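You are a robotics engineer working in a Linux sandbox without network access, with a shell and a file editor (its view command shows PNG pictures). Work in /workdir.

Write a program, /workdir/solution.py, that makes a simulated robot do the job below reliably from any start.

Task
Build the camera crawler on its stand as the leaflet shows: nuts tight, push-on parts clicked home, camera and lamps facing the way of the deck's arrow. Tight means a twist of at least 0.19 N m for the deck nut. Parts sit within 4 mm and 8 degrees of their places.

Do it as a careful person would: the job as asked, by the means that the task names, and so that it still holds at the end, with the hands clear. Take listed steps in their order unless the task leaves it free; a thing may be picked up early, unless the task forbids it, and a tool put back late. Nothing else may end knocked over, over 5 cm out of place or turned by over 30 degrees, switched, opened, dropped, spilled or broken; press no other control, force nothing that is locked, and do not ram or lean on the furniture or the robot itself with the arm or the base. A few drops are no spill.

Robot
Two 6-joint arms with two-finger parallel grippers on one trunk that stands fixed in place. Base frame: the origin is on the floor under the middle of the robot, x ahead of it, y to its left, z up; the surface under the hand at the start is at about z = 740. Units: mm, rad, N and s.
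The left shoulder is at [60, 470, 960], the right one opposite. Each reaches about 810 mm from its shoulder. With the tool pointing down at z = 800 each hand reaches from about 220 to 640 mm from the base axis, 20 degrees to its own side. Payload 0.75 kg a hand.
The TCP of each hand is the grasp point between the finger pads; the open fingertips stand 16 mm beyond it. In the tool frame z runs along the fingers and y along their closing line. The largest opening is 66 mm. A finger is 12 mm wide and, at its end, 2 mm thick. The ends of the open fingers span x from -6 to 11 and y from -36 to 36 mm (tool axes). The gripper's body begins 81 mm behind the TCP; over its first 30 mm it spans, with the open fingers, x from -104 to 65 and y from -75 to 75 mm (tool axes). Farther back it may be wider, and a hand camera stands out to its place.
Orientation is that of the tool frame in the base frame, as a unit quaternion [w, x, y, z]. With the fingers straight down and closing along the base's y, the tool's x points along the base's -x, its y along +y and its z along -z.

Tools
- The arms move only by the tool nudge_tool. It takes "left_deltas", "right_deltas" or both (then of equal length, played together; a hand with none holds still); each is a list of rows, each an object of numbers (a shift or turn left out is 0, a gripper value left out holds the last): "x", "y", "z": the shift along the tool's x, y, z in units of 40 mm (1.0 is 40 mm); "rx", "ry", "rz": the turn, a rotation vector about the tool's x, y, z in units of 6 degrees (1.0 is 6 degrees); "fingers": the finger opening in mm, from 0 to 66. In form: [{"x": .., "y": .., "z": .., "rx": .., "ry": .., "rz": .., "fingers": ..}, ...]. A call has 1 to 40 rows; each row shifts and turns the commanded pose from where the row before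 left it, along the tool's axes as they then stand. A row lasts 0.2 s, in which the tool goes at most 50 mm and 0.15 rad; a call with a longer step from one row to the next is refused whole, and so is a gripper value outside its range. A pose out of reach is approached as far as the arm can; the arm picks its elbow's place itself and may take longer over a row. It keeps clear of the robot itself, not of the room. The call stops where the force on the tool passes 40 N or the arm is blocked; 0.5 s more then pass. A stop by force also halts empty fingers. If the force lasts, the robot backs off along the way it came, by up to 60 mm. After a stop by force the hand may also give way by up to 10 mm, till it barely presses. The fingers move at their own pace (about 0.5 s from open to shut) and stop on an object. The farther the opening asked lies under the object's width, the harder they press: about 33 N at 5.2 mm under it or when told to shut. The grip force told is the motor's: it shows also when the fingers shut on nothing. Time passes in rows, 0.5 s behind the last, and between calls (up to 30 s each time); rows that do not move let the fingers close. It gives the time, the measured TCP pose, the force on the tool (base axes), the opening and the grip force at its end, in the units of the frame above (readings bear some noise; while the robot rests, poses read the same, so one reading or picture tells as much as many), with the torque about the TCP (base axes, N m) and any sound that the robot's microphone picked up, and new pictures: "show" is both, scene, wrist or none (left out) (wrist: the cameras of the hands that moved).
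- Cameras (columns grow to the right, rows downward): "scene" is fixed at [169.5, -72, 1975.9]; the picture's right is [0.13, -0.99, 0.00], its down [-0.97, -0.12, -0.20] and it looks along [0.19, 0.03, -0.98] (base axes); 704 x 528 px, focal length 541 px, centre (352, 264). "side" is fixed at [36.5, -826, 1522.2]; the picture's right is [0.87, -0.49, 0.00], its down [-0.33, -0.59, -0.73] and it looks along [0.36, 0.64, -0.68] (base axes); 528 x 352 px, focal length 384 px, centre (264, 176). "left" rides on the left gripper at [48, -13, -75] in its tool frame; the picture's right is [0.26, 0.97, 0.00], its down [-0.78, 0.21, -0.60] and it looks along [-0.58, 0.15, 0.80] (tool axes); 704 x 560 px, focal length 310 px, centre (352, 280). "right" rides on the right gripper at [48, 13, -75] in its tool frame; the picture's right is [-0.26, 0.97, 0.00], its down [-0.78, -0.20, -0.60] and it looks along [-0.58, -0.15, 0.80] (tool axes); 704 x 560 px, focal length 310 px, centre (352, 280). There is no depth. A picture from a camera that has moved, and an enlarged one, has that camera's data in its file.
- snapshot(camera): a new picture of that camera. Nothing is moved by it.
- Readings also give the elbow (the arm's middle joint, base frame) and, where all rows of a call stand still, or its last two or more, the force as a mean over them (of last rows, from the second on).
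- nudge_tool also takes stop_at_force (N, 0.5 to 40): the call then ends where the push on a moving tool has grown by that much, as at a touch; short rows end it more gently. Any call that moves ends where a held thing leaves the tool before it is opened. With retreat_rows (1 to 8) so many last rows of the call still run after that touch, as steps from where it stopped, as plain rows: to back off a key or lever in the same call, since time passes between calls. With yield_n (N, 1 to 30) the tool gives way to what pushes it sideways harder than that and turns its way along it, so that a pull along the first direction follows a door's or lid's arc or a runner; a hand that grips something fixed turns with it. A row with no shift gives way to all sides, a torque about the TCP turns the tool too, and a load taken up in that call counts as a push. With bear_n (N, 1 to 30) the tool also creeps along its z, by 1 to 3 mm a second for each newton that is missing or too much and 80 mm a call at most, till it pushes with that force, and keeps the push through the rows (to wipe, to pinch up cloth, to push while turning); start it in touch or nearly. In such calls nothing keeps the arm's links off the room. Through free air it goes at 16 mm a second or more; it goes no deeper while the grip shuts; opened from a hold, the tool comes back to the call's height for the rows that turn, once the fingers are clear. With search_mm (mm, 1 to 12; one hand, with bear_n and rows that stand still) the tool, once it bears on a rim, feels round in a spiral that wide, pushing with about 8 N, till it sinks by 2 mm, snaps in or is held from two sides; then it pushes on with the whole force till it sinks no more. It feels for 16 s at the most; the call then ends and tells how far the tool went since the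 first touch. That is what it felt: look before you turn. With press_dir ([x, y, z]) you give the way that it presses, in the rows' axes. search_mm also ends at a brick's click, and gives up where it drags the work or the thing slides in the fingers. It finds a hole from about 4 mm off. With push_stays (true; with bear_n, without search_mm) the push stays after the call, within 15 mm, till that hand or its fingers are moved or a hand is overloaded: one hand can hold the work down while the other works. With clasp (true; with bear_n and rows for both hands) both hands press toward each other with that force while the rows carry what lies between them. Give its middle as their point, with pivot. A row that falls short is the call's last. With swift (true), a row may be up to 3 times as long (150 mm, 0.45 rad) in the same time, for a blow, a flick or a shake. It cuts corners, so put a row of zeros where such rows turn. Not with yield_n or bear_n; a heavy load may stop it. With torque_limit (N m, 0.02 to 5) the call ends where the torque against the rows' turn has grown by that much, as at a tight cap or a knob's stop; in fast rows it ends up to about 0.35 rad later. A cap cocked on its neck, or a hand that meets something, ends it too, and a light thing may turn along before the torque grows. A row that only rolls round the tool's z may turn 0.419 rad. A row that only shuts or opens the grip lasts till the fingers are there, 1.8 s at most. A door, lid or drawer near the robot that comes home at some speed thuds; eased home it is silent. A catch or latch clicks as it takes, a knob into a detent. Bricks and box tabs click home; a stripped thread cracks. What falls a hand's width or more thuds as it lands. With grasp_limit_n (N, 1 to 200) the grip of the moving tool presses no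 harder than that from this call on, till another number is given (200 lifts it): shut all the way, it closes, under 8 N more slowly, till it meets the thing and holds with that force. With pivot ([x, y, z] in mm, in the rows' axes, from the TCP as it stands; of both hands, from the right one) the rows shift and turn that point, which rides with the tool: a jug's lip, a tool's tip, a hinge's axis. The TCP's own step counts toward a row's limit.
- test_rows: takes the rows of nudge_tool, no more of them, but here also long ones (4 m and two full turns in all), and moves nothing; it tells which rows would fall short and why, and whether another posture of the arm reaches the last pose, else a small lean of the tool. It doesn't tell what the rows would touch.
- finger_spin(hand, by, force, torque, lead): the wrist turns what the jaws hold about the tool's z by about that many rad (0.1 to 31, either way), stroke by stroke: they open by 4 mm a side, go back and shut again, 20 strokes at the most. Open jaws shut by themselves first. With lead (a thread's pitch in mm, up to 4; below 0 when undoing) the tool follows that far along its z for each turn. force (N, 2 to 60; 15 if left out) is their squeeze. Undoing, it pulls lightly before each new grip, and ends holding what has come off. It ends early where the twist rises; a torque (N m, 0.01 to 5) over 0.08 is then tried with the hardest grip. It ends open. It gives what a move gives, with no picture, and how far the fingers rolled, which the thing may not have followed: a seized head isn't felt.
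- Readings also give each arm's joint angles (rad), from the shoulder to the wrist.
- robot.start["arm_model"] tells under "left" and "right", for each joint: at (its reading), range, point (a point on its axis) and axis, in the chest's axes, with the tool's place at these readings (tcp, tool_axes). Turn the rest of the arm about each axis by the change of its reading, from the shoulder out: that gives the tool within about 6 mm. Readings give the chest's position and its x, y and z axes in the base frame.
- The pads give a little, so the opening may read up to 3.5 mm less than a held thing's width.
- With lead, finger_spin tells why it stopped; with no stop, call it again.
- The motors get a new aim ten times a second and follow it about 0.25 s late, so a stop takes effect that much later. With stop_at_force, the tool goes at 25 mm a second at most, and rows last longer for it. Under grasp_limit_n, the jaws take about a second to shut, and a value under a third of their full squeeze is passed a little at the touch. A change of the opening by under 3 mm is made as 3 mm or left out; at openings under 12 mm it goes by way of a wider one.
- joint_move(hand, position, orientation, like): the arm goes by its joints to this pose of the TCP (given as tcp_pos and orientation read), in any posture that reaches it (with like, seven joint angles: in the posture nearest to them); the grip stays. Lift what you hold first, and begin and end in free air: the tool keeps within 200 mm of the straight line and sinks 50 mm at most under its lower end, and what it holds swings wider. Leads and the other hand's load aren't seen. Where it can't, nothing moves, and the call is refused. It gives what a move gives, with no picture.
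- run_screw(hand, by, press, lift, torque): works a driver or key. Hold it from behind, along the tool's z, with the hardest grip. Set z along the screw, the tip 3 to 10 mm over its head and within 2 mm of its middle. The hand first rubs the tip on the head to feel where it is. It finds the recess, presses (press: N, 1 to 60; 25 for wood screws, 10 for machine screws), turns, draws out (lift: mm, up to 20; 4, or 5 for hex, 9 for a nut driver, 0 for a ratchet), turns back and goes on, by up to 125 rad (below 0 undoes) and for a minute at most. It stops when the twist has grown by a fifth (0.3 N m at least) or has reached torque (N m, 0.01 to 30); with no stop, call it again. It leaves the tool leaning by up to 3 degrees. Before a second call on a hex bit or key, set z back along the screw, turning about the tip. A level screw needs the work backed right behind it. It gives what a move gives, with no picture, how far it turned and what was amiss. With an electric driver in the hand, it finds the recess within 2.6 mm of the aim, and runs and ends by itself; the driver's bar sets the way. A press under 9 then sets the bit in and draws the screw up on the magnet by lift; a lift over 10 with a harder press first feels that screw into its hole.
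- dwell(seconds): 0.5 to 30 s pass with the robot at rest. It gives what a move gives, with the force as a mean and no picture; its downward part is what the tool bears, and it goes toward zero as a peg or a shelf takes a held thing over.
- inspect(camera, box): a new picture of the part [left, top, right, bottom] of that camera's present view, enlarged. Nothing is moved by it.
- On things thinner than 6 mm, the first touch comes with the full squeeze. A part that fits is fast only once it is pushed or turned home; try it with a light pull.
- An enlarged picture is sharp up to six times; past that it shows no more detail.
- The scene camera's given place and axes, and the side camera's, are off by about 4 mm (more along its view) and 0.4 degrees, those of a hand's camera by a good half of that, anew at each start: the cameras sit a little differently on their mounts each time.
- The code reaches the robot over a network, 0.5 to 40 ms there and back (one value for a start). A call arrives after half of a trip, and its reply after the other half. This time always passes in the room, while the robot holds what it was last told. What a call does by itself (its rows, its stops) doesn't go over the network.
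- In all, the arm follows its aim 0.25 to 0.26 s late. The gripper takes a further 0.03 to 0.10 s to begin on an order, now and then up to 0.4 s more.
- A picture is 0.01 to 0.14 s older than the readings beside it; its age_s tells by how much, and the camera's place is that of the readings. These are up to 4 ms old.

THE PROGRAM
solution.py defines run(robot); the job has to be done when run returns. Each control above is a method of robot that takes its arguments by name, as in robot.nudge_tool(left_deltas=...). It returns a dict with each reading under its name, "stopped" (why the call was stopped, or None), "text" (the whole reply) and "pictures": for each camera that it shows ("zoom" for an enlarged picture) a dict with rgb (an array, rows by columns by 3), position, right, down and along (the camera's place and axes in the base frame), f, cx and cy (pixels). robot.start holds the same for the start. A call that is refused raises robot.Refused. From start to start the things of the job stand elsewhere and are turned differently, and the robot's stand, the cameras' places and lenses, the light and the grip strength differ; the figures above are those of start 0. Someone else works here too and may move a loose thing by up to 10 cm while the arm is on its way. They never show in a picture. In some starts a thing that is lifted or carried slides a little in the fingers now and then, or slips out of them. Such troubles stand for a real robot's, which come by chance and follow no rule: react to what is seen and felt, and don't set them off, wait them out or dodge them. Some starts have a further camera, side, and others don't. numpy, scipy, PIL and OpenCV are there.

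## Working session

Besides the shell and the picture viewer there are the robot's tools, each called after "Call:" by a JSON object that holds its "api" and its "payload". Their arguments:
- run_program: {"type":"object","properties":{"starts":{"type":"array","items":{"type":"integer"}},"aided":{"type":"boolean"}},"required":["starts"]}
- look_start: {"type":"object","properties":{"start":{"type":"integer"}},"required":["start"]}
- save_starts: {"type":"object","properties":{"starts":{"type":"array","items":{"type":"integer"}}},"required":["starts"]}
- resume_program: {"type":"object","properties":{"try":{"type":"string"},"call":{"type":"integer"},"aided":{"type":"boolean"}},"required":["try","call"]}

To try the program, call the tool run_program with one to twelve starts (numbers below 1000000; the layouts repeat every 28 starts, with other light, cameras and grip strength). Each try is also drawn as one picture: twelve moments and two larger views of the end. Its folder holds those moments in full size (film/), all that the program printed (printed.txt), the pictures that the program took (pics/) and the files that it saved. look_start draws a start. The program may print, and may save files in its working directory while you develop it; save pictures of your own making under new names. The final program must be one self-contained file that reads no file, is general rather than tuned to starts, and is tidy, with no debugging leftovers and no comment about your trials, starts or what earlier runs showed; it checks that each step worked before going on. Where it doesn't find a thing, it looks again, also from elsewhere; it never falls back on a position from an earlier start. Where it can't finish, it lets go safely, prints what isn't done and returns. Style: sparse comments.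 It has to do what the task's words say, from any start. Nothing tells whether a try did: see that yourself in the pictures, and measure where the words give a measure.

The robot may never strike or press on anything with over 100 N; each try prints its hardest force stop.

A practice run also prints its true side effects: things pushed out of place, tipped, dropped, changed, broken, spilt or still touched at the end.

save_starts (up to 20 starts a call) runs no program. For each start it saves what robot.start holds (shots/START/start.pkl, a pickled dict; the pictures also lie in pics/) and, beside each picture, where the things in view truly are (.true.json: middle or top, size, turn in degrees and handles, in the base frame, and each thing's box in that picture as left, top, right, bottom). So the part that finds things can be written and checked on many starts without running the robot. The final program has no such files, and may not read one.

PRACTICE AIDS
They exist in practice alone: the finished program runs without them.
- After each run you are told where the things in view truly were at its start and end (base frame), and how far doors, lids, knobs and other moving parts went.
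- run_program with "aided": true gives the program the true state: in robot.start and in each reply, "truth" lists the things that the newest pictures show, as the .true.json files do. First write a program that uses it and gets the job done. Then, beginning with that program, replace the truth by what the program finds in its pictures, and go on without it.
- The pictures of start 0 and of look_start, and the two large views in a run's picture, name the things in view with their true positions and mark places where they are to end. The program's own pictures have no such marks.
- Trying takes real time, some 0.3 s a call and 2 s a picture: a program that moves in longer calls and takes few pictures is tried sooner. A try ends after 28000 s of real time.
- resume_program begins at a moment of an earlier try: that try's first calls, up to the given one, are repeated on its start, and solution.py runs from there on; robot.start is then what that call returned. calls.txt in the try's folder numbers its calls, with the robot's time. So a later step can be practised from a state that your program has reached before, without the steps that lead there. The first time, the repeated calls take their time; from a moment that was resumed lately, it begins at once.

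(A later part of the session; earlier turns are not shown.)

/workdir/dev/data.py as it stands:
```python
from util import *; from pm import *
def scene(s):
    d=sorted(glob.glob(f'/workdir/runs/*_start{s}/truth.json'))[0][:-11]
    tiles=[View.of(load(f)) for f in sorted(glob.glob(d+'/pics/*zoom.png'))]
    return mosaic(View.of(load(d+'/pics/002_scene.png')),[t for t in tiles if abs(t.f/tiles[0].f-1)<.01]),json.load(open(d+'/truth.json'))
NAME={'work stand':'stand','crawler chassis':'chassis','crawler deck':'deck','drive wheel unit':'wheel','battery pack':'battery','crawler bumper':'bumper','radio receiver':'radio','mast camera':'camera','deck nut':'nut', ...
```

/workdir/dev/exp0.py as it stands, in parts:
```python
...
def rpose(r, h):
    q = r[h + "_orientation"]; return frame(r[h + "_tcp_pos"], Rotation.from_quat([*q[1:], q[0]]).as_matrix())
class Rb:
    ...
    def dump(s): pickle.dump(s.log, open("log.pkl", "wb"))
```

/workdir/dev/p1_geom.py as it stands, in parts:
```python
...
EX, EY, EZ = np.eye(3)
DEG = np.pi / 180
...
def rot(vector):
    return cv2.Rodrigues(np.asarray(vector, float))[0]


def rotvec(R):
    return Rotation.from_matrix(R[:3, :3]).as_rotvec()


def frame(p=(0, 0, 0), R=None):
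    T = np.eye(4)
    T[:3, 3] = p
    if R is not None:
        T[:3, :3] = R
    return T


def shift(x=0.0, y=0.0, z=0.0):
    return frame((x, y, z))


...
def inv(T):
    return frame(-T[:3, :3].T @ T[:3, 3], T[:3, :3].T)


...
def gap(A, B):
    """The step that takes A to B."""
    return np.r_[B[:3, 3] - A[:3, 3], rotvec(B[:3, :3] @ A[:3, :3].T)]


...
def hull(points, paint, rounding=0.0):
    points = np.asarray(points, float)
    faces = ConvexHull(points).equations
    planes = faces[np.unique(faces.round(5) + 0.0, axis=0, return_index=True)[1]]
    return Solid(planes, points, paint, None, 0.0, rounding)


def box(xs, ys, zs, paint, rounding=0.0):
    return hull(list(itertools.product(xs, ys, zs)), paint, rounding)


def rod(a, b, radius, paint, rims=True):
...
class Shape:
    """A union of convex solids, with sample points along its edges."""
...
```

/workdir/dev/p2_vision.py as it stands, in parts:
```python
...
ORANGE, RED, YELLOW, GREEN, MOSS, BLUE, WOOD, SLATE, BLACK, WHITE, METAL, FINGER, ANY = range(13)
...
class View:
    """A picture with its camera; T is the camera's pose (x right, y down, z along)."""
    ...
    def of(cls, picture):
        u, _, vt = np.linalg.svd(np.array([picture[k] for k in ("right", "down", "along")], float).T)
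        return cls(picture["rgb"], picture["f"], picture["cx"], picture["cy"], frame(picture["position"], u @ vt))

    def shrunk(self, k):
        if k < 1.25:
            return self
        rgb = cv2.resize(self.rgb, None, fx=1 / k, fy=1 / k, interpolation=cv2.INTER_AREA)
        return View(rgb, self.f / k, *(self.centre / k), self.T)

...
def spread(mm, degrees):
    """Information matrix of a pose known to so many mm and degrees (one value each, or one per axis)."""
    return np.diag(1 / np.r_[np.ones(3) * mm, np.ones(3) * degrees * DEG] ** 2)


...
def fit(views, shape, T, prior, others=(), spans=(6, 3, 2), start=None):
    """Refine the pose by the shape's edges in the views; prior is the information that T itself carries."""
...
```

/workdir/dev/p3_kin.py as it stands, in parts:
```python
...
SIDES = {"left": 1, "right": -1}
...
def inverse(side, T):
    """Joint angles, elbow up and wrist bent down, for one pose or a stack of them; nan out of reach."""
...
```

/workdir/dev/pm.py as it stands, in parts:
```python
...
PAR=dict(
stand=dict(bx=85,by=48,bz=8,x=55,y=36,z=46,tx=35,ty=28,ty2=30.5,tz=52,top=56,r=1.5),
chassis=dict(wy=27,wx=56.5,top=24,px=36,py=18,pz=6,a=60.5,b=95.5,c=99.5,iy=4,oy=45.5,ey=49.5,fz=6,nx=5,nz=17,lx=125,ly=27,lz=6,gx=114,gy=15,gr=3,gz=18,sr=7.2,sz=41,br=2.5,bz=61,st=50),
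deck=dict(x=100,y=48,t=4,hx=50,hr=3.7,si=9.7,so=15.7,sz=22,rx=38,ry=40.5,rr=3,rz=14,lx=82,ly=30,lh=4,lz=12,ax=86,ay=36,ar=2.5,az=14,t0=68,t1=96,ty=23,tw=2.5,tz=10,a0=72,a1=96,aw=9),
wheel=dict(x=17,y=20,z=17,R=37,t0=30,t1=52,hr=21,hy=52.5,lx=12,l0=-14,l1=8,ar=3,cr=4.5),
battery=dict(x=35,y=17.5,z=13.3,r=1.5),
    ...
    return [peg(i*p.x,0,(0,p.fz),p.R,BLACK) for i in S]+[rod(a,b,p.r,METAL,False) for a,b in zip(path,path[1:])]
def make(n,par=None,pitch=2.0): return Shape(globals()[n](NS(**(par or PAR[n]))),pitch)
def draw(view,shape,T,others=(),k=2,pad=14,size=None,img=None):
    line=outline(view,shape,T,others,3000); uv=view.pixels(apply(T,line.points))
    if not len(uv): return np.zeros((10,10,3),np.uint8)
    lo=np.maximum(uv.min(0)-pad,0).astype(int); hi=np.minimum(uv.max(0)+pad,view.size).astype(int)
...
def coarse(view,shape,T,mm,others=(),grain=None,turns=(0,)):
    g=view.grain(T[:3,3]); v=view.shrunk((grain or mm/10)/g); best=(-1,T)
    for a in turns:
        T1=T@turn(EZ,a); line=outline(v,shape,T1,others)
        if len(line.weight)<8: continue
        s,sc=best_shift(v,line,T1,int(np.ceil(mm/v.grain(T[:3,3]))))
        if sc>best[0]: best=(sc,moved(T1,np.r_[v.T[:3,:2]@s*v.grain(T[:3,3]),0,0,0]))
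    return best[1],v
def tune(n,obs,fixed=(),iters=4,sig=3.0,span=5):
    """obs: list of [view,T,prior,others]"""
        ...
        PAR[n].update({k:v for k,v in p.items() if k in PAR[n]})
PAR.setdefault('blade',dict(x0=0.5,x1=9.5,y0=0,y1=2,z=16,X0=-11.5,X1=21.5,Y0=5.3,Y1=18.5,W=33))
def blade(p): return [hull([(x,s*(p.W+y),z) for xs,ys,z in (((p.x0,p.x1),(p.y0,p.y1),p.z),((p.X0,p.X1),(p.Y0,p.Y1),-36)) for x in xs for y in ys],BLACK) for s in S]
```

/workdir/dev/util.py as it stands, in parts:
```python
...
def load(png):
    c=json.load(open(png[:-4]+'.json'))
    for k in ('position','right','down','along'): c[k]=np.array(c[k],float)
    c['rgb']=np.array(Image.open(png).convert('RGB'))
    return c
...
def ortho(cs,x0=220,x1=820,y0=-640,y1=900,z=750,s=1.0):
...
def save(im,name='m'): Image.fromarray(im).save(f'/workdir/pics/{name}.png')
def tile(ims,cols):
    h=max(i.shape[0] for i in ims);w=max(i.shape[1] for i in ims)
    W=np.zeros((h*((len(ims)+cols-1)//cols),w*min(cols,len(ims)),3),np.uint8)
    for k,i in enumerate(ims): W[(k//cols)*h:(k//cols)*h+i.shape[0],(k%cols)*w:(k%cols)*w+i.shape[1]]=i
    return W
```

View /workdir/pics/m.png

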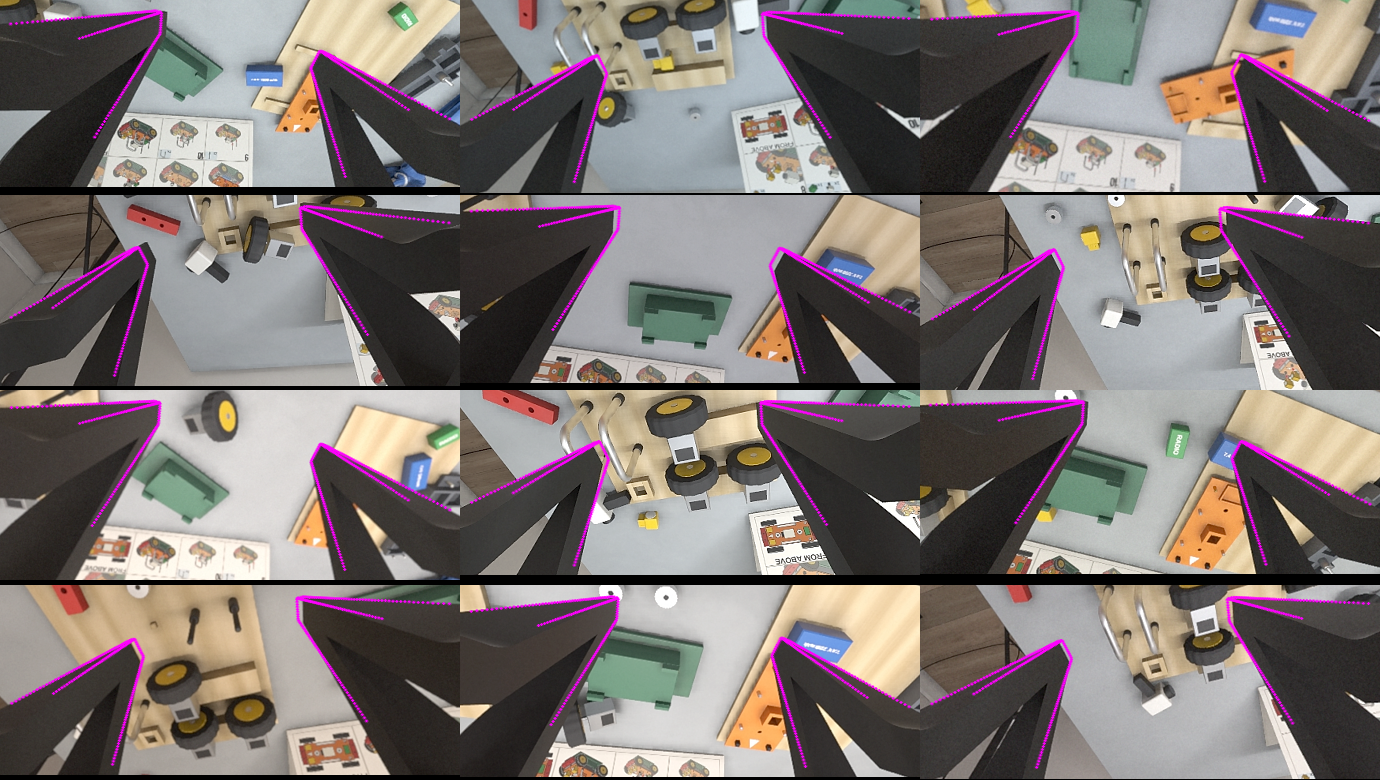

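```bash
cd /workdir/dev; cat > t5.py <<'E'
from data import *; import pickle
exec(open('p3_kin.py').read()); exec(open('exp0.py').read())
out=[]
for h in SIDES:
  acc=[];Cs=[]
  for s in range(40):
    st=pickle.load(open(f'../shots/{s}/start.pkl','rb'))
    v=View.of(st['pictures'][h]); C=inv(rpose(st,h))@v.T; Cs.append(np.r_[C[:3,3],rotvec(C)/DEG,v.f,v.centre])
    k=310/v.f; M=np.c_[np.eye(2)*k,np.array([352,280])-k*v.centre]
    im=cv2.warpAffine(v.rgb,M,(704,560)); acc.append(cv2.GaussianBlur(im.max(2),(0,0),1)<75)
  Cs=np.array(Cs); print(h,Cs.mean(0),Cs.std(0))
  a=(np.mean(acc,0)*255).astype(np.uint8)[150:330,180:530]; out.append(cv2.resize(a,None,fx=2,fy=2,interpolation=cv2.INTER_NEAREST))
save(tile([np.dstack([o]*3) for o in out],2))
E
python t5.py
```

```text
left [ 47.61 -12.61 -74.56 -31.13 -23.98  72.42 310.1  352.   280.  ] [0.78 0.72 0.2  0.06 0.07 0.06 0.   0.   0.  ]
right [ 47.72  12.58 -75.74 -25.68 -33.37 100.81 310.1  352.   280.  ] [0.77 0.79 0.19 0.07 0.08 0.06 0.   0.   0.  ]
```

View /workdir/pics/m.png

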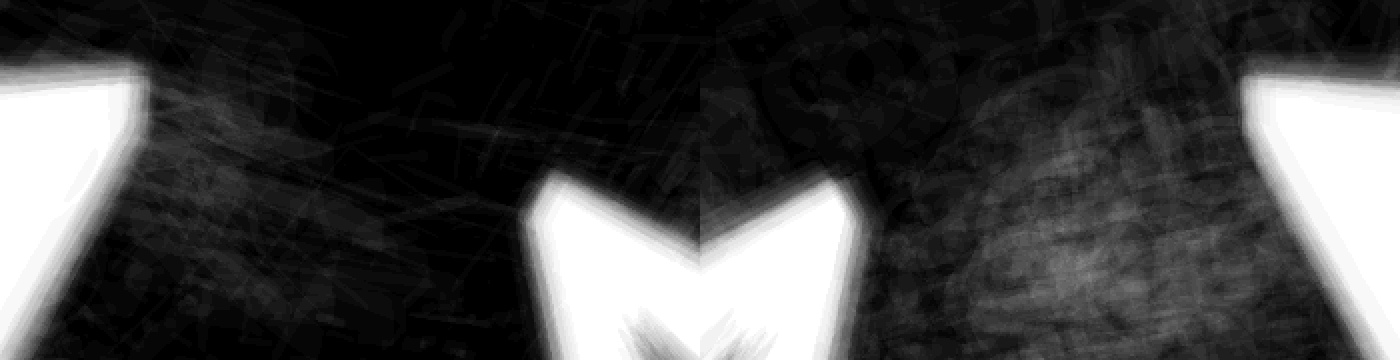

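```bash
cd /workdir/dev; python - <<'E'
s=open('pm.py').read()
s=s.replace("def make(n,par=None,pitch=2.0): return Shape(globals()[n](NS(**(par or PAR[n]))),pitch)",
"""def make(n,par=None,pitch=2.0):
    sh=Shape(globals()[n](NS(**(par or PAR[n]))),pitch/2 if n=='blade' else pitch)
    if n=='blade': sh.edges=sh.edges[sh.edges[:,2]>-25]
    return sh""")
i=s.index("PAR.setdefault('blade'"); blk=s[i:]; s=s[:i]
s=s.replace("def make(n,",blk+"def make(n,",1)
open('pm.py','w').write(s)
E
cat > t5.py <<'E'
from data import *; import pickle
exec(open('p3_kin.py').read()); exec(open('exp0.py').read())
PAR['blade'].update(x0=-0.5,x1=9,X0=-12.5,X1=21)
V=[]
for s in range(24):
    st=pickle.load(open(f'../shots/{s}/start.pkl','rb'))
    for h in SIDES:
        v=View.of(st['pictures'][h]); T=rpose(st,h); V.append(View(v.rgb,v.f,*v.centre,inv(T)@v.T))
for it in range(3):
    sh=make('blade'); obs=[]; R=[]
    for v in V:
        Fs=[fit([v],sh,np.eye(4),spread(2,0.25),spans=(8,4,2),start=coarse(v,sh,shift(z=z),4,grain=0.5)[0]) for z in (-2.5,0,2.5)]
        F=max(Fs,key=lambda f:f.score); obs.append([v,F.T,spread(2,.25),()]); R.append(np.r_[F.T[:3,3],F.score])
    R=np.array(R); print(R[::2].mean(0),R[1::2].mean(0),R.std(0))
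    m=R.mean(0); p=PAR['blade']
    for k in ('x0','x1','X0','X1'): p[k]=round(p[k]+m[0],2)
    p['z']=round(p['z']+m[2],2)
    for o in obs: o[1]=o[1]@shift(-m[0],0,-m[2])
    tune('blade',obs,fixed=('W','y0'),iters=3)
sh=make('blade')
save(tile([draw(o[0],sh,o[1],size=690) for o in obs[:6]],2))
E
python t5.py
```

```text
[ 0.05 -0.38 -0.06  0.47] [-0.49  0.07 -0.23  0.49] [1.67 1.32 1.43 0.05]
blade 48 score [0.34 0.53 0.65] x0=-0.33? x1=9.9? y1=-1.13 z=13.38? X0=-15.99? X1=19.23? Y0=3.6 Y1=22.47?
[ 0.48 -0.18  0.28  0.71] [ 0.1   0.37 -0.52  0.76] [2.12 1.63 1.97 0.07]
blade 48 score [0.54 0.79 0.91] x0=-0.47? x1=9.76? y1=-0.37 z=14.64? X0=-18.08? X1=19.23? Y0=4.31 Y1=24.21?
[ 0.12 -0.03  0.36  0.73] [-0.33  0.17 -0.27  0.82] [2.13 1.63 2.01 0.08]
blade 48 score [0.55 0.79 0.91] x0=-1.48 x1=8.85 y1=0.47 z=16.76 X0=-19.72? X1=18.86? Y0=4.87 Y1=25.54?
```

View /workdir/pics/m.png

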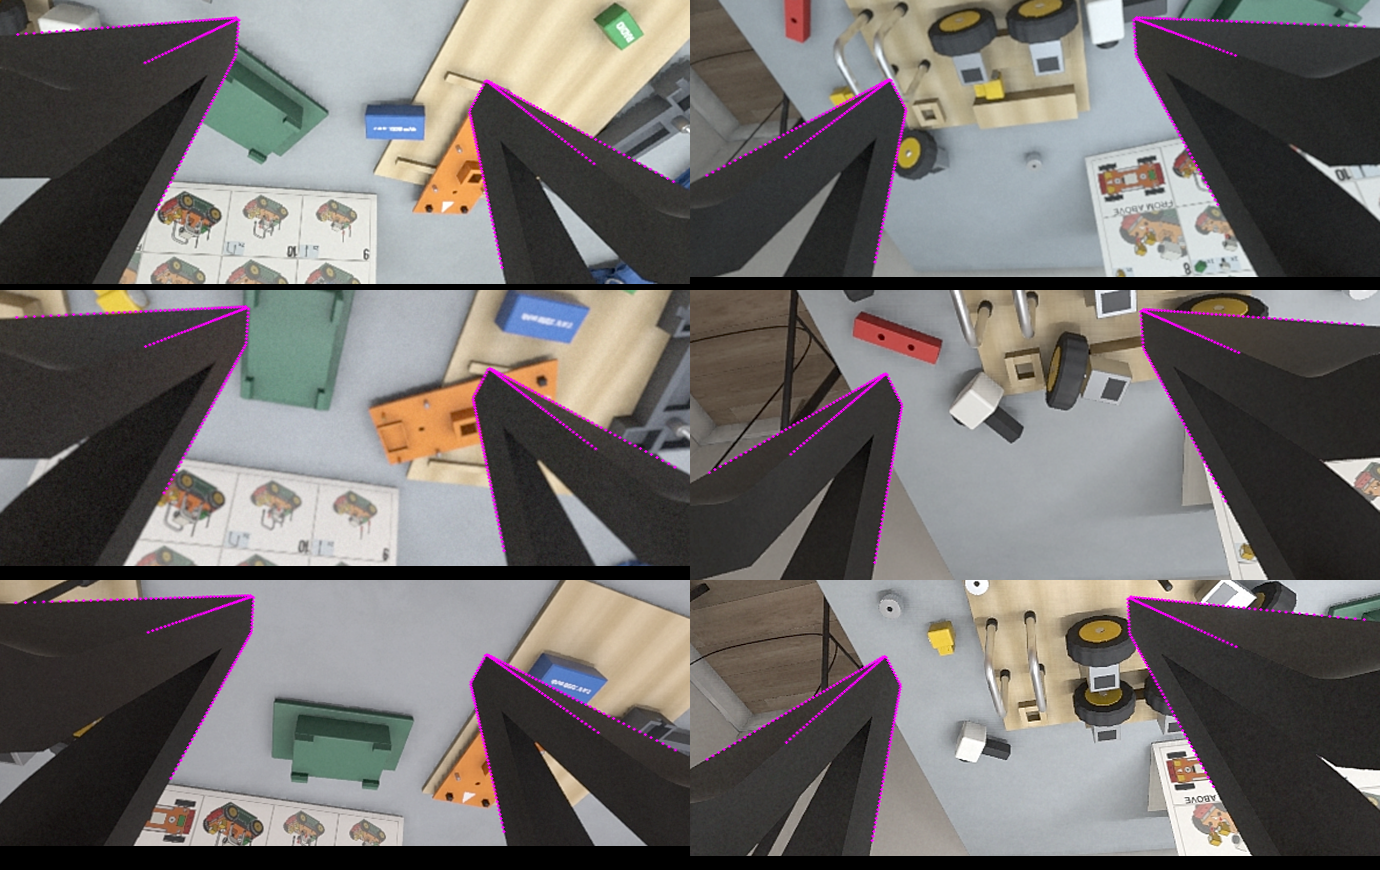

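```bash
cd /workdir/dev; sed -i "s/^PAR\['blade'\].update.*/PAR['blade'].update(Y0=5.3,y1=0.8)/; s/fixed=('W','y0')/fixed=('W','y0','Y0','y1')/; s/range(24)/range(40)/; s/range(3):/range(2):/" t5.py; python t5.py
cat >> pm.py <<'E'
def fingers(w):
    p=NS(**PAR['blade']); out=[]
    for s in S:
        out+=[hull([(x,s*(w/2+y),z) for xs,ys,z in (((p.x0-1,p.x1+1),(-.5,1.5),p.z+1),((-27,23),(6,28),-52)) for x in xs for y in ys],FINGER),
              rod((22,s*(w/2+5),-48),(22,s*(w/2+24),-48),10.5,FINGER),box((-24,24),(s*(w/2+6),s*(w/2+28)),(-82,-52),FINGER)]
    return Shape(out,50)
def mount(st,h):
    v=View.of(st['pictures'][h]); C=inv(rpose(st,h))@v.T; v=View(v.rgb,v.f,*v.centre,C); sh=make('blade')
    F=max([fit([v],sh,np.eye(4),spread(2,0.25),spans=(8,4,2),start=coarse(v,sh,shift(z=z),5,grain=0.5)[0]) for z in (-2.5,0,2.5)],key=lambda f:f.score)
    return inv(F.T)@C
exec(open('/workdir/dev/p3_kin.py').read()); exec(open('/workdir/dev/exp0.py').read())
E
cat > t4.py <<'E'
from data import *; import pickle
L=pickle.load(open('../runs/009_start4/log.pkl','rb'))
st=pickle.load(open('../shots/4/start.pkl','rb')); C=mount(st,'left'); print(C)
P=[e for e in L if e[3].get('pictures')]
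sh=make('deck'); fg=fingers(66); T0=frame((555,243,758),rot(EZ*-2*DEG)); obs=[]; T=None
for e in P:
    v=View.of(e[3]['pictures']['left']); H=v.T@inv(C); oth=[(fg,H)]
    if T is None:
        T,_=coarse(v,sh,T0,30,oth,turns=(-6,-3,0,3,6)); T=fit([v.shrunk(3)],sh,T,spread(20,5),oth,spans=(8,5,3)).T
    T=fit([v.shrunk(2)],sh,T,spread(20,5),oth,spans=(8,5,3)).T
    F=fit([v],sh,T,spread(20,5),oth); T=F.T; obs.append([v,T,spread(20,5),oth])
tune('deck',obs[::4],fixed=('x',))
sh=make('deck'); out=[]
for o,e in zip(obs,P):
    F=fit([o[0]],sh,o[1],o[2],o[3]); out.append((e[0],e[2],o[0].T@inv(C),T0@inv(F.T)@o[0].T@inv(C),rpose(e[3],'left'),F.score))
pickle.dump(out,open('o9.pkl','wb'))
save(tile([draw(o[0],sh,o[1],o[3],size=690) for o in obs[::45]],2))
E
python t4.py
```

```text
[ 0.01 -0.07  0.02  0.72] [-0.47 -0.12 -0.9   0.8 ] [2.06 1.63 2.08 0.07]
blade 80 score [0.56 0.78 0.91] x0=-1.44 x1=8.79 z=16.5 X0=-20.45 X1=18.69 Y1=26.05
[ 0.17 -0.09 -0.16  0.72] [-0.3  -0.1  -1.08  0.82] [2.06 1.63 2.1  0.08]
blade 80 score [0.56 0.78 0.91] x0=-1.44 x1=8.79 z=16.51 X0=-20.44 X1=18.7 Y1=26.05
[[  0.26  -0.78  -0.57  45.05]
 [  0.97   0.21   0.15 -12.78]
 [ -0.    -0.59   0.8  -75.34]
 [  0.     0.     0.     1.  ]]
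deck 22 score [0.55 0.57 0.59] y=47.91 t=0.26? hx=50.18? hr=3.47? si=9.4 so=15.24 sz=18.25? rx=38.26 ry=40.54 rr=2.21 rz=10.17? lx=82.97? ly=30.05 lh=3.91 lz=9.71? ax=86.02 ay=37.98 ar=1.23 az=11.44? t0=68.24? t1=94.95 ty=22.73? tw=2.22? tz=5.79? a0=72.3 a1=97.77? aw=9.52
```

View /workdir/pics/m.png

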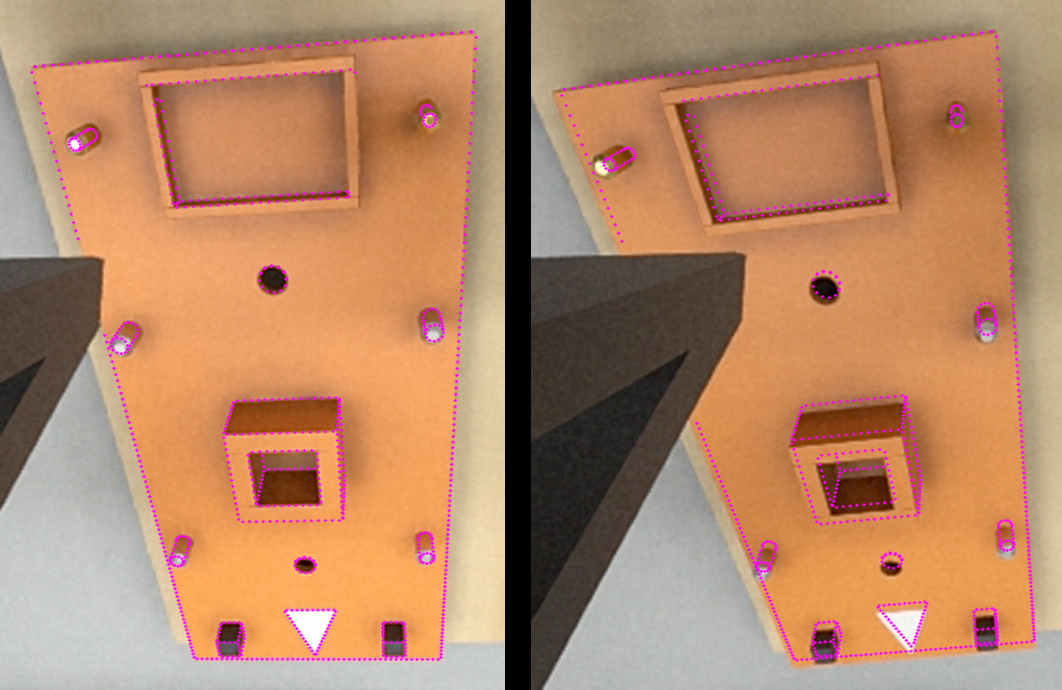

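```bash
cd /workdir/dev; python - <<'E'
import json
P=json.load(open('par.json')); d=P['deck']; d.update(t=4,sz=22,rz=14,lz=13.5,az=15,tz=10,rr=3,ar=3,ay=38,lx=83,t1=95.5,a1=98)
json.dump(P,open('par.json','w'))
E
sed -i "s/fixed=('x',))/fixed=('x','t','rr','ar'))/" t4.py; python t4.py | tail -1
cat > t6.py <<'E'
from data import *; import pickle
O=pickle.load(open('o9.pkl','rb'))
for tag in ['home']+[f'j{j}' for j in range(6)]:
    print(tag)
    for o in O:
        if o[0]!=tag: continue
        qc,qr,qt=(inverse('left',T) for T in (o[1],o[2],o[3])); g=gap(o[2],o[3])
        if tag=='home': q0=qc; print(q0,gap(o[2],o[4]))
        print('  cmd %4.0f read %4.0f'%((qc-q0)[int(tag[1]) if tag!='home' else 0]*1e3,(qr-q0)[int(tag[1]) if tag!='home' else 0]*1e3),' dq',((qt-qr)*1e3).round(0),'dp',g[:3].round(1),'dr',(g[3:]/DEG).round(1),round(o[5],2))
E
python t6.py
```

```text
deck 22 score [0.56 0.58 0.6 ] y=48.01 hx=50.15? hr=3.56? si=9.41 so=15.26 sz=22.05 rx=38.41 ry=40.1 rz=13.2 lx=82.9? ly=30.07 lh=3.91 lz=13.52? ax=83.49 ay=39.71? az=8.31? t0=68.47? t1=95.13 ty=22.68? tw=2.11? tz=9.56 a0=72.31 a1=97.76? aw=9.52
home
[-0.44  0.55  1.49  0.    1.1   0.  ] [ 1.31 -1.32  0.25  0.    0.    0.  ]
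  cmd    0 read   -3  dq [ 16.  -6.  -0. -44.  -5. -32.] dp [ 1.8 -0.8  3.2] dr [-2.3  0.4  3.9] 0.6
j0
  cmd    4 read   -0  dq [ 15.  -4.   0. -44.  -3. -26.] dp [ 1.  -0.9  2.2] dr [-2.2  0.6  3.5] 0.58
  cmd   12 read    9  dq [ 17.  -5.   2. -46.  -4. -23.] dp [ 0.8 -0.5  2.3] dr [-2.3  0.6  3.5] 0.59
  cmd   20 read   16  dq [ 17.  -5.   1. -46.  -4. -23.] dp [ 0.9 -0.7  2.1] dr [-2.3  0.6  3.5] 0.61
  cmd   28 read   26  dq [ 17.  -5.   2. -46.  -5. -24.] dp [ 1.1 -0.5  2.1] dr [-2.3  0.5  3.5] 0.59
  cmd   20 read   26  dq [ 17.  -5.   2. -45.  -4. -24.] dp [ 1.  -0.5  2.1] dr [-2.3  0.5  3.5] 0.59
  cmd   12 read   21  dq [ 17.  -5.   1. -45.  -5. -24.] dp [ 1.3 -0.3  2.1] dr [-2.3  0.5  3.6] 0.59
  cmd    4 read   13  dq [ 18.  -5.   1. -46.  -1. -23.] dp [1.  0.  2.3] dr [-2.2  0.7  3.6] 0.59
  cmd   -4 read    1  dq [ 16.  -4.   1. -43.  -4. -27.] dp [ 1.  -0.5  2. ] dr [-2.2  0.6  3.6] 0.58
  cmd  -12 read   -5  dq [ 17.  -4.   1. -44.  -3. -24.] dp [ 1.1 -0.2  2.2] dr [-2.2  0.6  3.5] 0.58
  cmd  -20 read  -13  dq [ 16.  -4.  -0. -43.  -2. -26.] dp [ 1.2 -0.4  2.5] dr [-2.1  0.6  3.6] 0.58
  cmd  -28 read  -21  dq [ 18.  -5.   2. -45.  -3. -24.] dp [0.9 0.  2.3] dr [-2.2  0.7  3.6] 0.58
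  cmd  -20 read  -21  dq [ 16.  -5.   1. -44.  -2. -25.] dp [ 0.9 -0.3  2.4] dr [-2.1  0.7  3.5] 0.58
  cmd  -12 read  -15  dq [ 16.  -4.   0. -43.  -2. -26.] dp [ 1.  -0.6  2.3] dr [-2.1  0.7  3.5] 0.57
  cmd   -4 read   -5  dq [ 15.  -5.   0. -44.  -2. -26.] dp [ 0.7 -1.   2.5] dr [-2.2  0.6  3.5] 0.58
j1
  cmd    5 read   -5  dq [ 18.  -5.   3. -46.  -5. -23.] dp [ 0.9 -0.2  2.1] dr [-2.3  0.6  3.5] 0.57
  cmd   15 read   -0  dq [ 17.  -5.   2. -45.  -4. -23.] dp [ 0.9 -0.2  2.2] dr [-2.3  0.6  3.5] 0.57
  cmd   25 read   11  dq [ 17.  -5.   2. -44.  -2. -25.] dp [ 0.7 -0.1  2.2] dr [-2.1  0.7  3.6] 0.57
  cmd   35 read   24  dq [ 16.  -5.   1. -44.  -4. -25.] dp [ 1.  -0.6  2.4] dr [-2.1  0.6  3.6] 0.57
  cmd   25 read   23  dq [ 17.  -4.   1. -44.  -3. -25.] dp [ 1.1 -0.5  2.2] dr [-2.1  0.6  3.6] 0.58
  cmd   15 read   23  dq [ 17.  -4.   1. -44.  -3. -25.] dp [ 1.1 -0.5  2.1] dr [-2.1  0.6  3.6] 0.57
  cmd    5 read   21  dq [ 17.  -5.   2. -45.  -5. -24.] dp [ 1.  -0.5  2. ] dr [-2.2  0.6  3.6] 0.57
  cmd   -5 read   11  dq [ 17.  -5.   2. -45.  -5. -24.] dp [ 1.2 -0.5  2.2] dr [-2.2  0.5  3.6] 0.57
  cmd  -15 read    1  dq [ 16.  -5.   2. -44.  -4. -25.] dp [ 0.9 -0.6  2.1] dr [-2.2  0.6  3.5] 0.57
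  cmd  -25 read  -11  dq [ 17.  -5.   2. -45.  -4. -23.] dp [ 1.1 -0.3  2.3] dr [-2.3  0.6  3.5] 0.58
  cmd  -35 read  -23  dq [ 18.  -5.   1. -46.  -3. -23.] dp [ 1.2 -0.3  2.3] dr [-2.3  0.7  3.5] 0.58
  cmd  -25 read  -24  dq [ 16.  -3.  -2. -43.  -0. -26.] dp [ 1.2 -0.6  2.4] dr [-2.1  0.7  3.5] 0.57
  cmd  -15 read  -24  dq [ 16.  -4.  -2. -42.  -1. -26.] dp [ 1.2 -0.5  2.4] dr [-2.1  0.7  3.5] 0.58
  cmd   -5 read  -19  dq [ 16.  -5.   1. -45.  -3. -25.] dp [ 0.9 -0.5  2.4] dr [-2.2  0.6  3.5] 0.57
j2
  cmd    6 read   22  dq [ 16.  -5.   1. -44.  -4. -25.] dp [ 1.2 -0.6  2.3] dr [-2.2  0.5  3.5] 0.57
  cmd   18 read   37  dq [ 17.  -4.   0. -44.  -3. -24.] dp [ 1.2 -0.5  2.3] dr [-2.2  0.6  3.5] 0.57
  cmd   30 read   47  dq [ 17.  -5.   1. -44.  -4. -25.] dp [ 1.  -0.6  2.3] dr [-2.2  0.5  3.6] 0.57
  cmd   42 read   55  dq [ 17.  -5.   2. -42.  -4. -26.] dp [ 1.  -0.3  2.1] dr [-2.   0.5  3.6] 0.56
  cmd   30 read   54  dq [ 17.  -5.   2. -44.  -4. -25.] dp [ 0.8 -0.4  2.1] dr [-2.1  0.6  3.6] 0.56
  cmd   18 read   42  dq [ 16.  -5.   2. -44.  -0. -26.] dp [-0.  -0.5  2.2] dr [-2.1  0.8  3.6] 0.57
  cmd    6 read   29  dq [ 16.  -5.   2. -44.  -4. -25.] dp [ 0.8 -0.6  1.9] dr [-2.2  0.6  3.5] 0.57
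  cmd   -6 read   19  dq [ 17.  -5.   2. -44.  -4. -25.] dp [ 0.9 -0.2  1.9] dr [-2.2  0.6  3.5] 0.57
  cmd  -18 read   12  dq [ 16.  -4.  -1. -44.  -1. -25.] dp [ 1.1 -0.5  2.3] dr [-2.2  0.7  3.5] 0.58
  cmd  -30 read   -3  dq [ 16.  -4.  -0. -44.  -2. -25.] dp [ 1.  -0.5  2.2] dr [-2.2  0.7  3.5] 0.59
  cmd  -42 read  -20  dq [ 16.  -3.  -3. -45.   3. -25.] dp [ 0.8 -0.3  2.7] dr [-2.2  0.9  3.4] 0.59
  cmd  -30 read  -18  dq [ 17.  -6.   2. -45.  -5. -24.] dp [ 1.2 -0.   2.6] dr [-2.4  0.6  3.5] 0.59
  cmd  -18 read   -2  dq [ 17.  -5.  -0. -44.  -2. -25.] dp [ 1.2 -0.3  2.6] dr [-2.2  0.6  3.5] 0.59
  cmd   -6 read    8  dq [ 17.  -6.   2. -45.  -5. -23.] dp [ 1.2 -0.2  2.4] dr [-2.3  0.6  3.5] 0.58
j3
  cmd   15 read   -1  dq [ 17.  -5.   2. -46.  -4. -24.] dp [ 0.8 -0.5  2.1] dr [-2.3  0.6  3.6] 0.58
  cmd   45 read   30  dq [ 16.  -5.  -0. -48.  -3. -23.] dp [ 0.6 -1.2  2.2] dr [-2.4  0.6  3.5] 0.58
  cmd   75 read   58  dq [ 17.  -5.   3. -46.  -6. -24.] dp [ 0.5 -0.5  1.4] dr [-2.4  0.5  3.5] 0.58
  cmd  105 read   85  dq [ 16.  -4.   0. -48.  -1. -24.] dp [-0.2 -0.8  1.5] dr [-2.4  0.7  3.6] 0.59
  cmd   75 read   63  dq [ 16.  -5.   2. -44.  -6. -25.] dp [ 0.6 -0.4  1.4] dr [-2.3  0.4  3.5] 0.58
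  cmd   45 read   36  dq [ 17.  -5.   2. -45.  -5. -24.] dp [ 0.7 -0.2  1.8] dr [-2.3  0.5  3.5] 0.58
  cmd   15 read    5  dq [ 17.  -5.   2. -44.  -4. -24.] dp [ 0.9 -0.4  2.1] dr [-2.2  0.5  3.5] 0.58
  cmd  -15 read  -26  dq [ 17.  -4.  -0. -41.  -2. -23.] dp [1.5 0.2 2.4] dr [-2.1  0.6  3.4] 0.57
  cmd  -45 read  -54  dq [ 17.  -5.   1. -43.  -3. -25.] dp [ 1.2 -0.3  2.7] dr [-2.1  0.6  3.6] 0.57
  cmd  -75 read  -85  dq [ 17.  -5.   1. -44.  -2. -25.] dp [ 1.5 -0.3  2.9] dr [-2.1  0.7  3.6] 0.58
  cmd -105 read -112  dq [ 17.  -5.   2. -44.  -4. -25.] dp [ 1.6 -0.3  2.8] dr [-2.1  0.7  3.6] 0.57
  cmd  -75 read  -94  dq [ 16.  -4.  -0. -44.  -3. -26.] dp [ 1.6 -0.8  2.6] dr [-2.1  0.7  3.6] 0.59
  cmd  -45 read  -68  dq [ 17.  -4.   0. -46.  -2. -26.] dp [ 1.3 -0.9  2.7] dr [-2.2  0.7  3.6] 0.58
  cmd  -15 read  -36  dq [ 16.  -4.   0. -46.  -3. -26.] dp [ 1.  -1.1  2.3] dr [-2.3  0.7  3.6] 0.57
j4
  cmd   15 read    1  dq [ 16.  -5.   2. -44.  -5. -25.] dp [ 1.1 -0.7  2.1] dr [-2.2  0.5  3.6] 0.57
  cmd   45 read   29  dq [ 17.  -5.   1. -43.  -4. -25.] dp [ 1.  -0.6  2. ] dr [-2.1  0.5  3.5] 0.58
  cmd   75 read   62  dq [ 17.  -5.   3. -44.  -7. -24.] dp [ 1.  -0.8  1.7] dr [-2.1  0.4  3.5] 0.58
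  cmd  105 read   90  dq [ 16.  -4.   1. -44. -11. -26.] dp [ 1.9 -1.8  1.8] dr [-2.2  0.2  3.6] 0.57
  cmd   75 read   72  dq [ 17.  -4.   1. -44.  -2. -24.] dp [ 0.3 -0.6  1.9] dr [-2.   0.7  3.5] 0.57
  cmd   45 read   37  dq [ 16.  -5.   2. -43.  -4. -26.] dp [ 0.7 -0.8  1.9] dr [-2.1  0.6  3.6] 0.58
  cmd   15 read   12  dq [ 16.  -4.   2. -44.  -5. -26.] dp [ 0.9 -0.8  1.8] dr [-2.2  0.5  3.6] 0.57
  cmd  -15 read  -27  dq [ 17.  -5.   1. -45.  -3. -24.] dp [ 0.9 -0.4  2.2] dr [-2.2  0.7  3.5] 0.58
  cmd  -45 read  -54  dq [ 17.  -6.   3. -45.  -5. -25.] dp [ 1.1 -0.1  2.3] dr [-2.3  0.6  3.6] 0.59
  cmd  -75 read  -87  dq [ 17.  -5.  -0. -44.   1. -25.] dp [0.8 0.2 2.5] dr [-2.2  0.8  3.6] 0.59
  cmd -105 read -115  dq [ 17.  -6.   2. -46.   1. -24.] dp [0.3 0.6 2.6] dr [-2.3  0.9  3.5] 0.6
  cmd  -75 read  -99  dq [ 17.  -5.  -0. -44.  -1. -24.] dp [1.4 0.3 2.6] dr [-2.3  0.7  3.5] 0.6
  cmd  -45 read  -65  dq [ 17.  -6.   3. -45.  -5. -24.] dp [1.1 0.  2.4] dr [-2.3  0.6  3.6] 0.59
  cmd  -15 read  -31  dq [ 17.  -6.   3. -43.  -6. -25.] dp [ 1.3 -0.2  2.3] dr [-2.2  0.5  3.6] 0.57
j5
  cmd   20 read   26  dq [ 16.  -5.   2. -45.  -5. -25.] dp [ 0.9 -0.5  2.1] dr [-2.2  0.6  3.5] 0.58
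  cmd   60 read   64  dq [ 16.  -5.   1. -44.  -3. -25.] dp [ 1.  -0.6  2.3] dr [-2.2  0.6  3.5] 0.57
  cmd  100 read  104  dq [ 16.  -5.   2. -44.  -4. -26.] dp [ 0.8 -0.6  2.2] dr [-2.2  0.6  3.6] 0.58
  cmd  140 read  147  dq [ 15.  -5.   1. -44.  -3. -26.] dp [ 0.9 -0.8  2.3] dr [-2.2  0.6  3.5] 0.57
  cmd  100 read  120  dq [ 16.  -5.   1. -42.  -4. -25.] dp [ 1.1 -0.3  2.3] dr [-2.1  0.5  3.5] 0.58
  cmd   60 read   73  dq [ 17.  -5.   2. -44.  -2. -22.] dp [ 0.4 -0.3  2.3] dr [-2.1  0.7  3.4] 0.56
  cmd   20 read   31  dq [ 16.  -5.   1. -44.  -4. -25.] dp [ 0.9 -0.8  2.2] dr [-2.2  0.6  3.5] 0.56
  cmd  -20 read   -6  dq [ 16.  -5.   2. -43.  -4. -24.] dp [ 0.9 -0.4  2.3] dr [-2.1  0.6  3.5] 0.57
  cmd  -60 read  -47  dq [ 17.  -5.   0. -44.  -3. -23.] dp [ 1.2 -0.3  2.3] dr [-2.2  0.6  3.5] 0.57
  cmd -100 read  -85  dq [ 17.  -5.   1. -44.  -3. -24.] dp [ 1.2 -0.1  2.3] dr [-2.2  0.6  3.6] 0.57
  cmd -140 read -132  dq [ 17.  -4.  -1. -44.  -1. -23.] dp [ 1.4 -0.1  2.4] dr [-2.2  0.6  3.5] 0.58
  cmd -100 read  -95  dq [ 17.  -4.   0. -44.  -6. -29.] dp [ 1.8 -0.4  2.2] dr [-2.2  0.5  3.8] 0.58
  cmd  -60 read  -59  dq [ 17.  -5.   1. -45.  -3. -24.] dp [ 1.2 -0.2  2.4] dr [-2.2  0.6  3.6] 0.58
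  cmd  -20 read  -16  dq [ 16.  -5.   1. -43.  -4. -26.] dp [ 1.1 -0.5  2.2] dr [-2.2  0.6  3.6] 0.57
```

```bash
cd /workdir/dev
sed -n '/^def run/,$p' ../runs/007_start4/solution.py; python - <<'E'
from data import *
for s in (4,7,9):
    print(s,[(NAME[t['name']],t['centre'],t['yaw'],t['tilt']) for t in scene(s)[1]])
v,tr=scene(4)
c=dict(rgb=v.rgb,f=v.f,cx=v.centre[0],cy=v.centre[1],position=v.T[:3,3],right=v.T[:3,0],down=v.T[:3,1],along=v.T[:3,2])
im=ortho([c],x0=220,x1=760,y0=-700,y1=700,z=755)
for y in range(-700,700,100): cv2.putText(im,str(y),(700-y-10,10),0,.4,(255,0,0)); cv2.line(im,(700-y,0),(700-y,16),(255,0,0))
for x in range(300,760,100): cv2.putText(im,str(x),(0,760-x),0,.4,(255,0,0))
save(im)
E
```

```text
def run(robot):
    b = Rb(robot); b.park()
    c = robot.snapshot(camera="scene")["pictures"]["scene"]
    T = {}
    for t in robot.start["truth"]: T.setdefault(t["name"], []).append(t)
    for n in ("work stand", "crawler chassis", "crawler deck"):
        b.zoom("scene", T[n][0]["centre"], 100, c)
    def visit(h, P, size, views):
        P = np.array(P, float)
        for tilt, spin, back, off in views:
            R = outward(h, P, tilt, spin)
            p = P - R[:, 2] * back + R[:, 0] * off
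            cur = pose(b.r, h)[0]
            b.go(h, [cur[0], cur[1], max(cur[2], 900)], pose(b.r, h)[1], fingers=66)
            b.go(h, [p[0], p[1], max(p[2], 900)], R)
            b.go(h, p, R, show="wrist")
            print(h, P, tilt, spin, pose(b.r, h)[0] - p, b.r["stopped"])
    V = [(0, 0, 90, 30), (0, 90, 90, 30), (0, -90, 90, 30), (0, 165, 90, 30), (35, 0, 90, 0)]
    visit("left", T["crawler chassis"][0]["centre"], 250, V)
    visit("left", T["crawler deck"][0]["centre"], 250, V)
    visit("left", T["work stand"][0]["centre"], 250, [(20, 0, 100, 30), (45, 0, 110, 0)])
    b.go("left", [300, 300, 1000], outward("left", [300, 300, 1000])); b.go("left", [100, 250, 1000], outward("left", [100, 250, 1000]))
    visit("right", T["drive wheel unit"][0]["centre"], 100, [(0, 0, 80, 30), (0, 90, 80, 30), (0, -90, 80, 30), (0, 165, 80, 30), (40, 0, 80, 0)])
    visit("right", T["mast camera"][0]["centre"], 100, [(0, 0, 70, 20), (0, 90, 70, 20), (0, -90, 70, 20), (0, 165, 70, 20)])
    visit("right", [340, -225, 760], 100, [(0, 0, 70, 10), (0, 90, 70, 10), (0, -90, 70, 10), (0, 165, 70, 10), (40, 0, 70, 0)])
    visit("right", [400, -190, 780], 100, [(45, 0, 70, 0)])
    visit("right", [517, -363, 800], 100, [(30, 0, 100, 0), (0, 90, 100, 0)])
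    visit("right", [440, -450, 760], 100, [(0, 0, 70, 10), (0, 90, 70, 10), (0, -90, 70, 10)])
4 [('stand', [521.0, 21.0, 768.0], -90.0, 0), ('chassis', [502.0, 465.0, 777.0], 170.0, 6), ('wheel', [366.0, -119.0, 768.0], -163.0, 25), ('wheel', [527.0, -285.0, 787.0], -91.0, 0), ('wheel', [619.0, -199.0, 787.0], -91.0, 0), ('wheel', [617.0, -287.0, 787.0], -91.0, 0), ('battery', [410.0, 216.0, 762.0], 84.0, 0), ('bumper', [783.0, -473.0, 750.0], -118.0, 0), ('bumper', [340.0, -366.0, 759.0], -96.0, 0), ('deck', [555.0, 243.0, 769.0], -2.0, 0), ('bar', [514.0, -359.0, 799.0], -1.0, 0), ('bar', [513.0, -405.0, 799.0], -1.0, 0), ('radio', [419.0, 132.0, 752.0], -83.0, 0), ('camera', [584.0, -488.0, 760.0], -139.0, 90), ('nut', [401.0, -11.0, 752.0], -12.0, 0), ('nut', [377.0, -280.0, 761.0], -55.0, 0)]
7 [('stand', [541.0, 52.0, 768.0], 168.0, 0), ('chassis', [456.0, 420.0, 779.0], -173.0, 0), ('wheel', [348.0, -111.0, 769.0], 34.0, 90), ('wheel', [529.0, -289.0, 787.0], -90.0, 0), ('wheel', [619.0, -201.0, 787.0], -90.0, 0), ('wheel', [619.0, -289.0, 787.0], -90.0, 0), ('battery', [422.0, 242.0, 762.0], -84.0, 0), ('bumper', [586.0, -94.0, 750.0], 23.0, 0), ('bumper', [335.0, -377.0, 759.0], 155.0, 0), ('deck', [558.0, 256.0, 769.0], 6.0, 0), ('bar', [517.0, -363.0, 799.0], 0.0, 0), ('bar', [517.0, -409.0, 799.0], 0.0, 0), ('radio', [308.0, 305.0, 757.0], 103.0, 19), ('camera', [636.0, -463.0, 761.0], -144.0, 78), ('nut', [512.0, -478.0, 752.0], -32.0, 0), ('nut', [304.0, -80.0, 752.0], -16.0, 0)]
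9 [('stand', [520.0, 120.0, 768.0], -90.0, 0), ('chassis', [530.0, 610.0, 777.0], -169.0, 6), ('wheel', [529.0, -101.0, 787.0], -90.0, 0), ('wheel', [529.0, -189.0, 787.0], -90.0, 0), ('wheel', [620.0, 38.0, 768.0], 180.0, 26), ('wheel', [619.0, -189.0, 787.0], -90.0, 0), ('battery', [416.0, 323.0, 762.0], -105.0, 0), ('bumper', [573.0, -433.0, 750.0], -7.0, 0), ('bumper', [383.0, -311.0, 759.0], -90.0, 0), ('deck', [558.0, 384.0, 769.0], 2.0, 0), ('bar', [517.0, -263.0, 799.0], 0.0, 0), ('bar', [517.0, -309.0, 799.0], 0.0, 0), ('radio', [331.0, 367.0, 761.0], 150.0, 0), ('camera', [665.0, -371.0, 760.0], -10.0, 90), ('nut', [412.0, 110.0, 752.0], 118.0, 0), ('nut', [334.0, -84.0, 761.0], -35.0, 0)]
```

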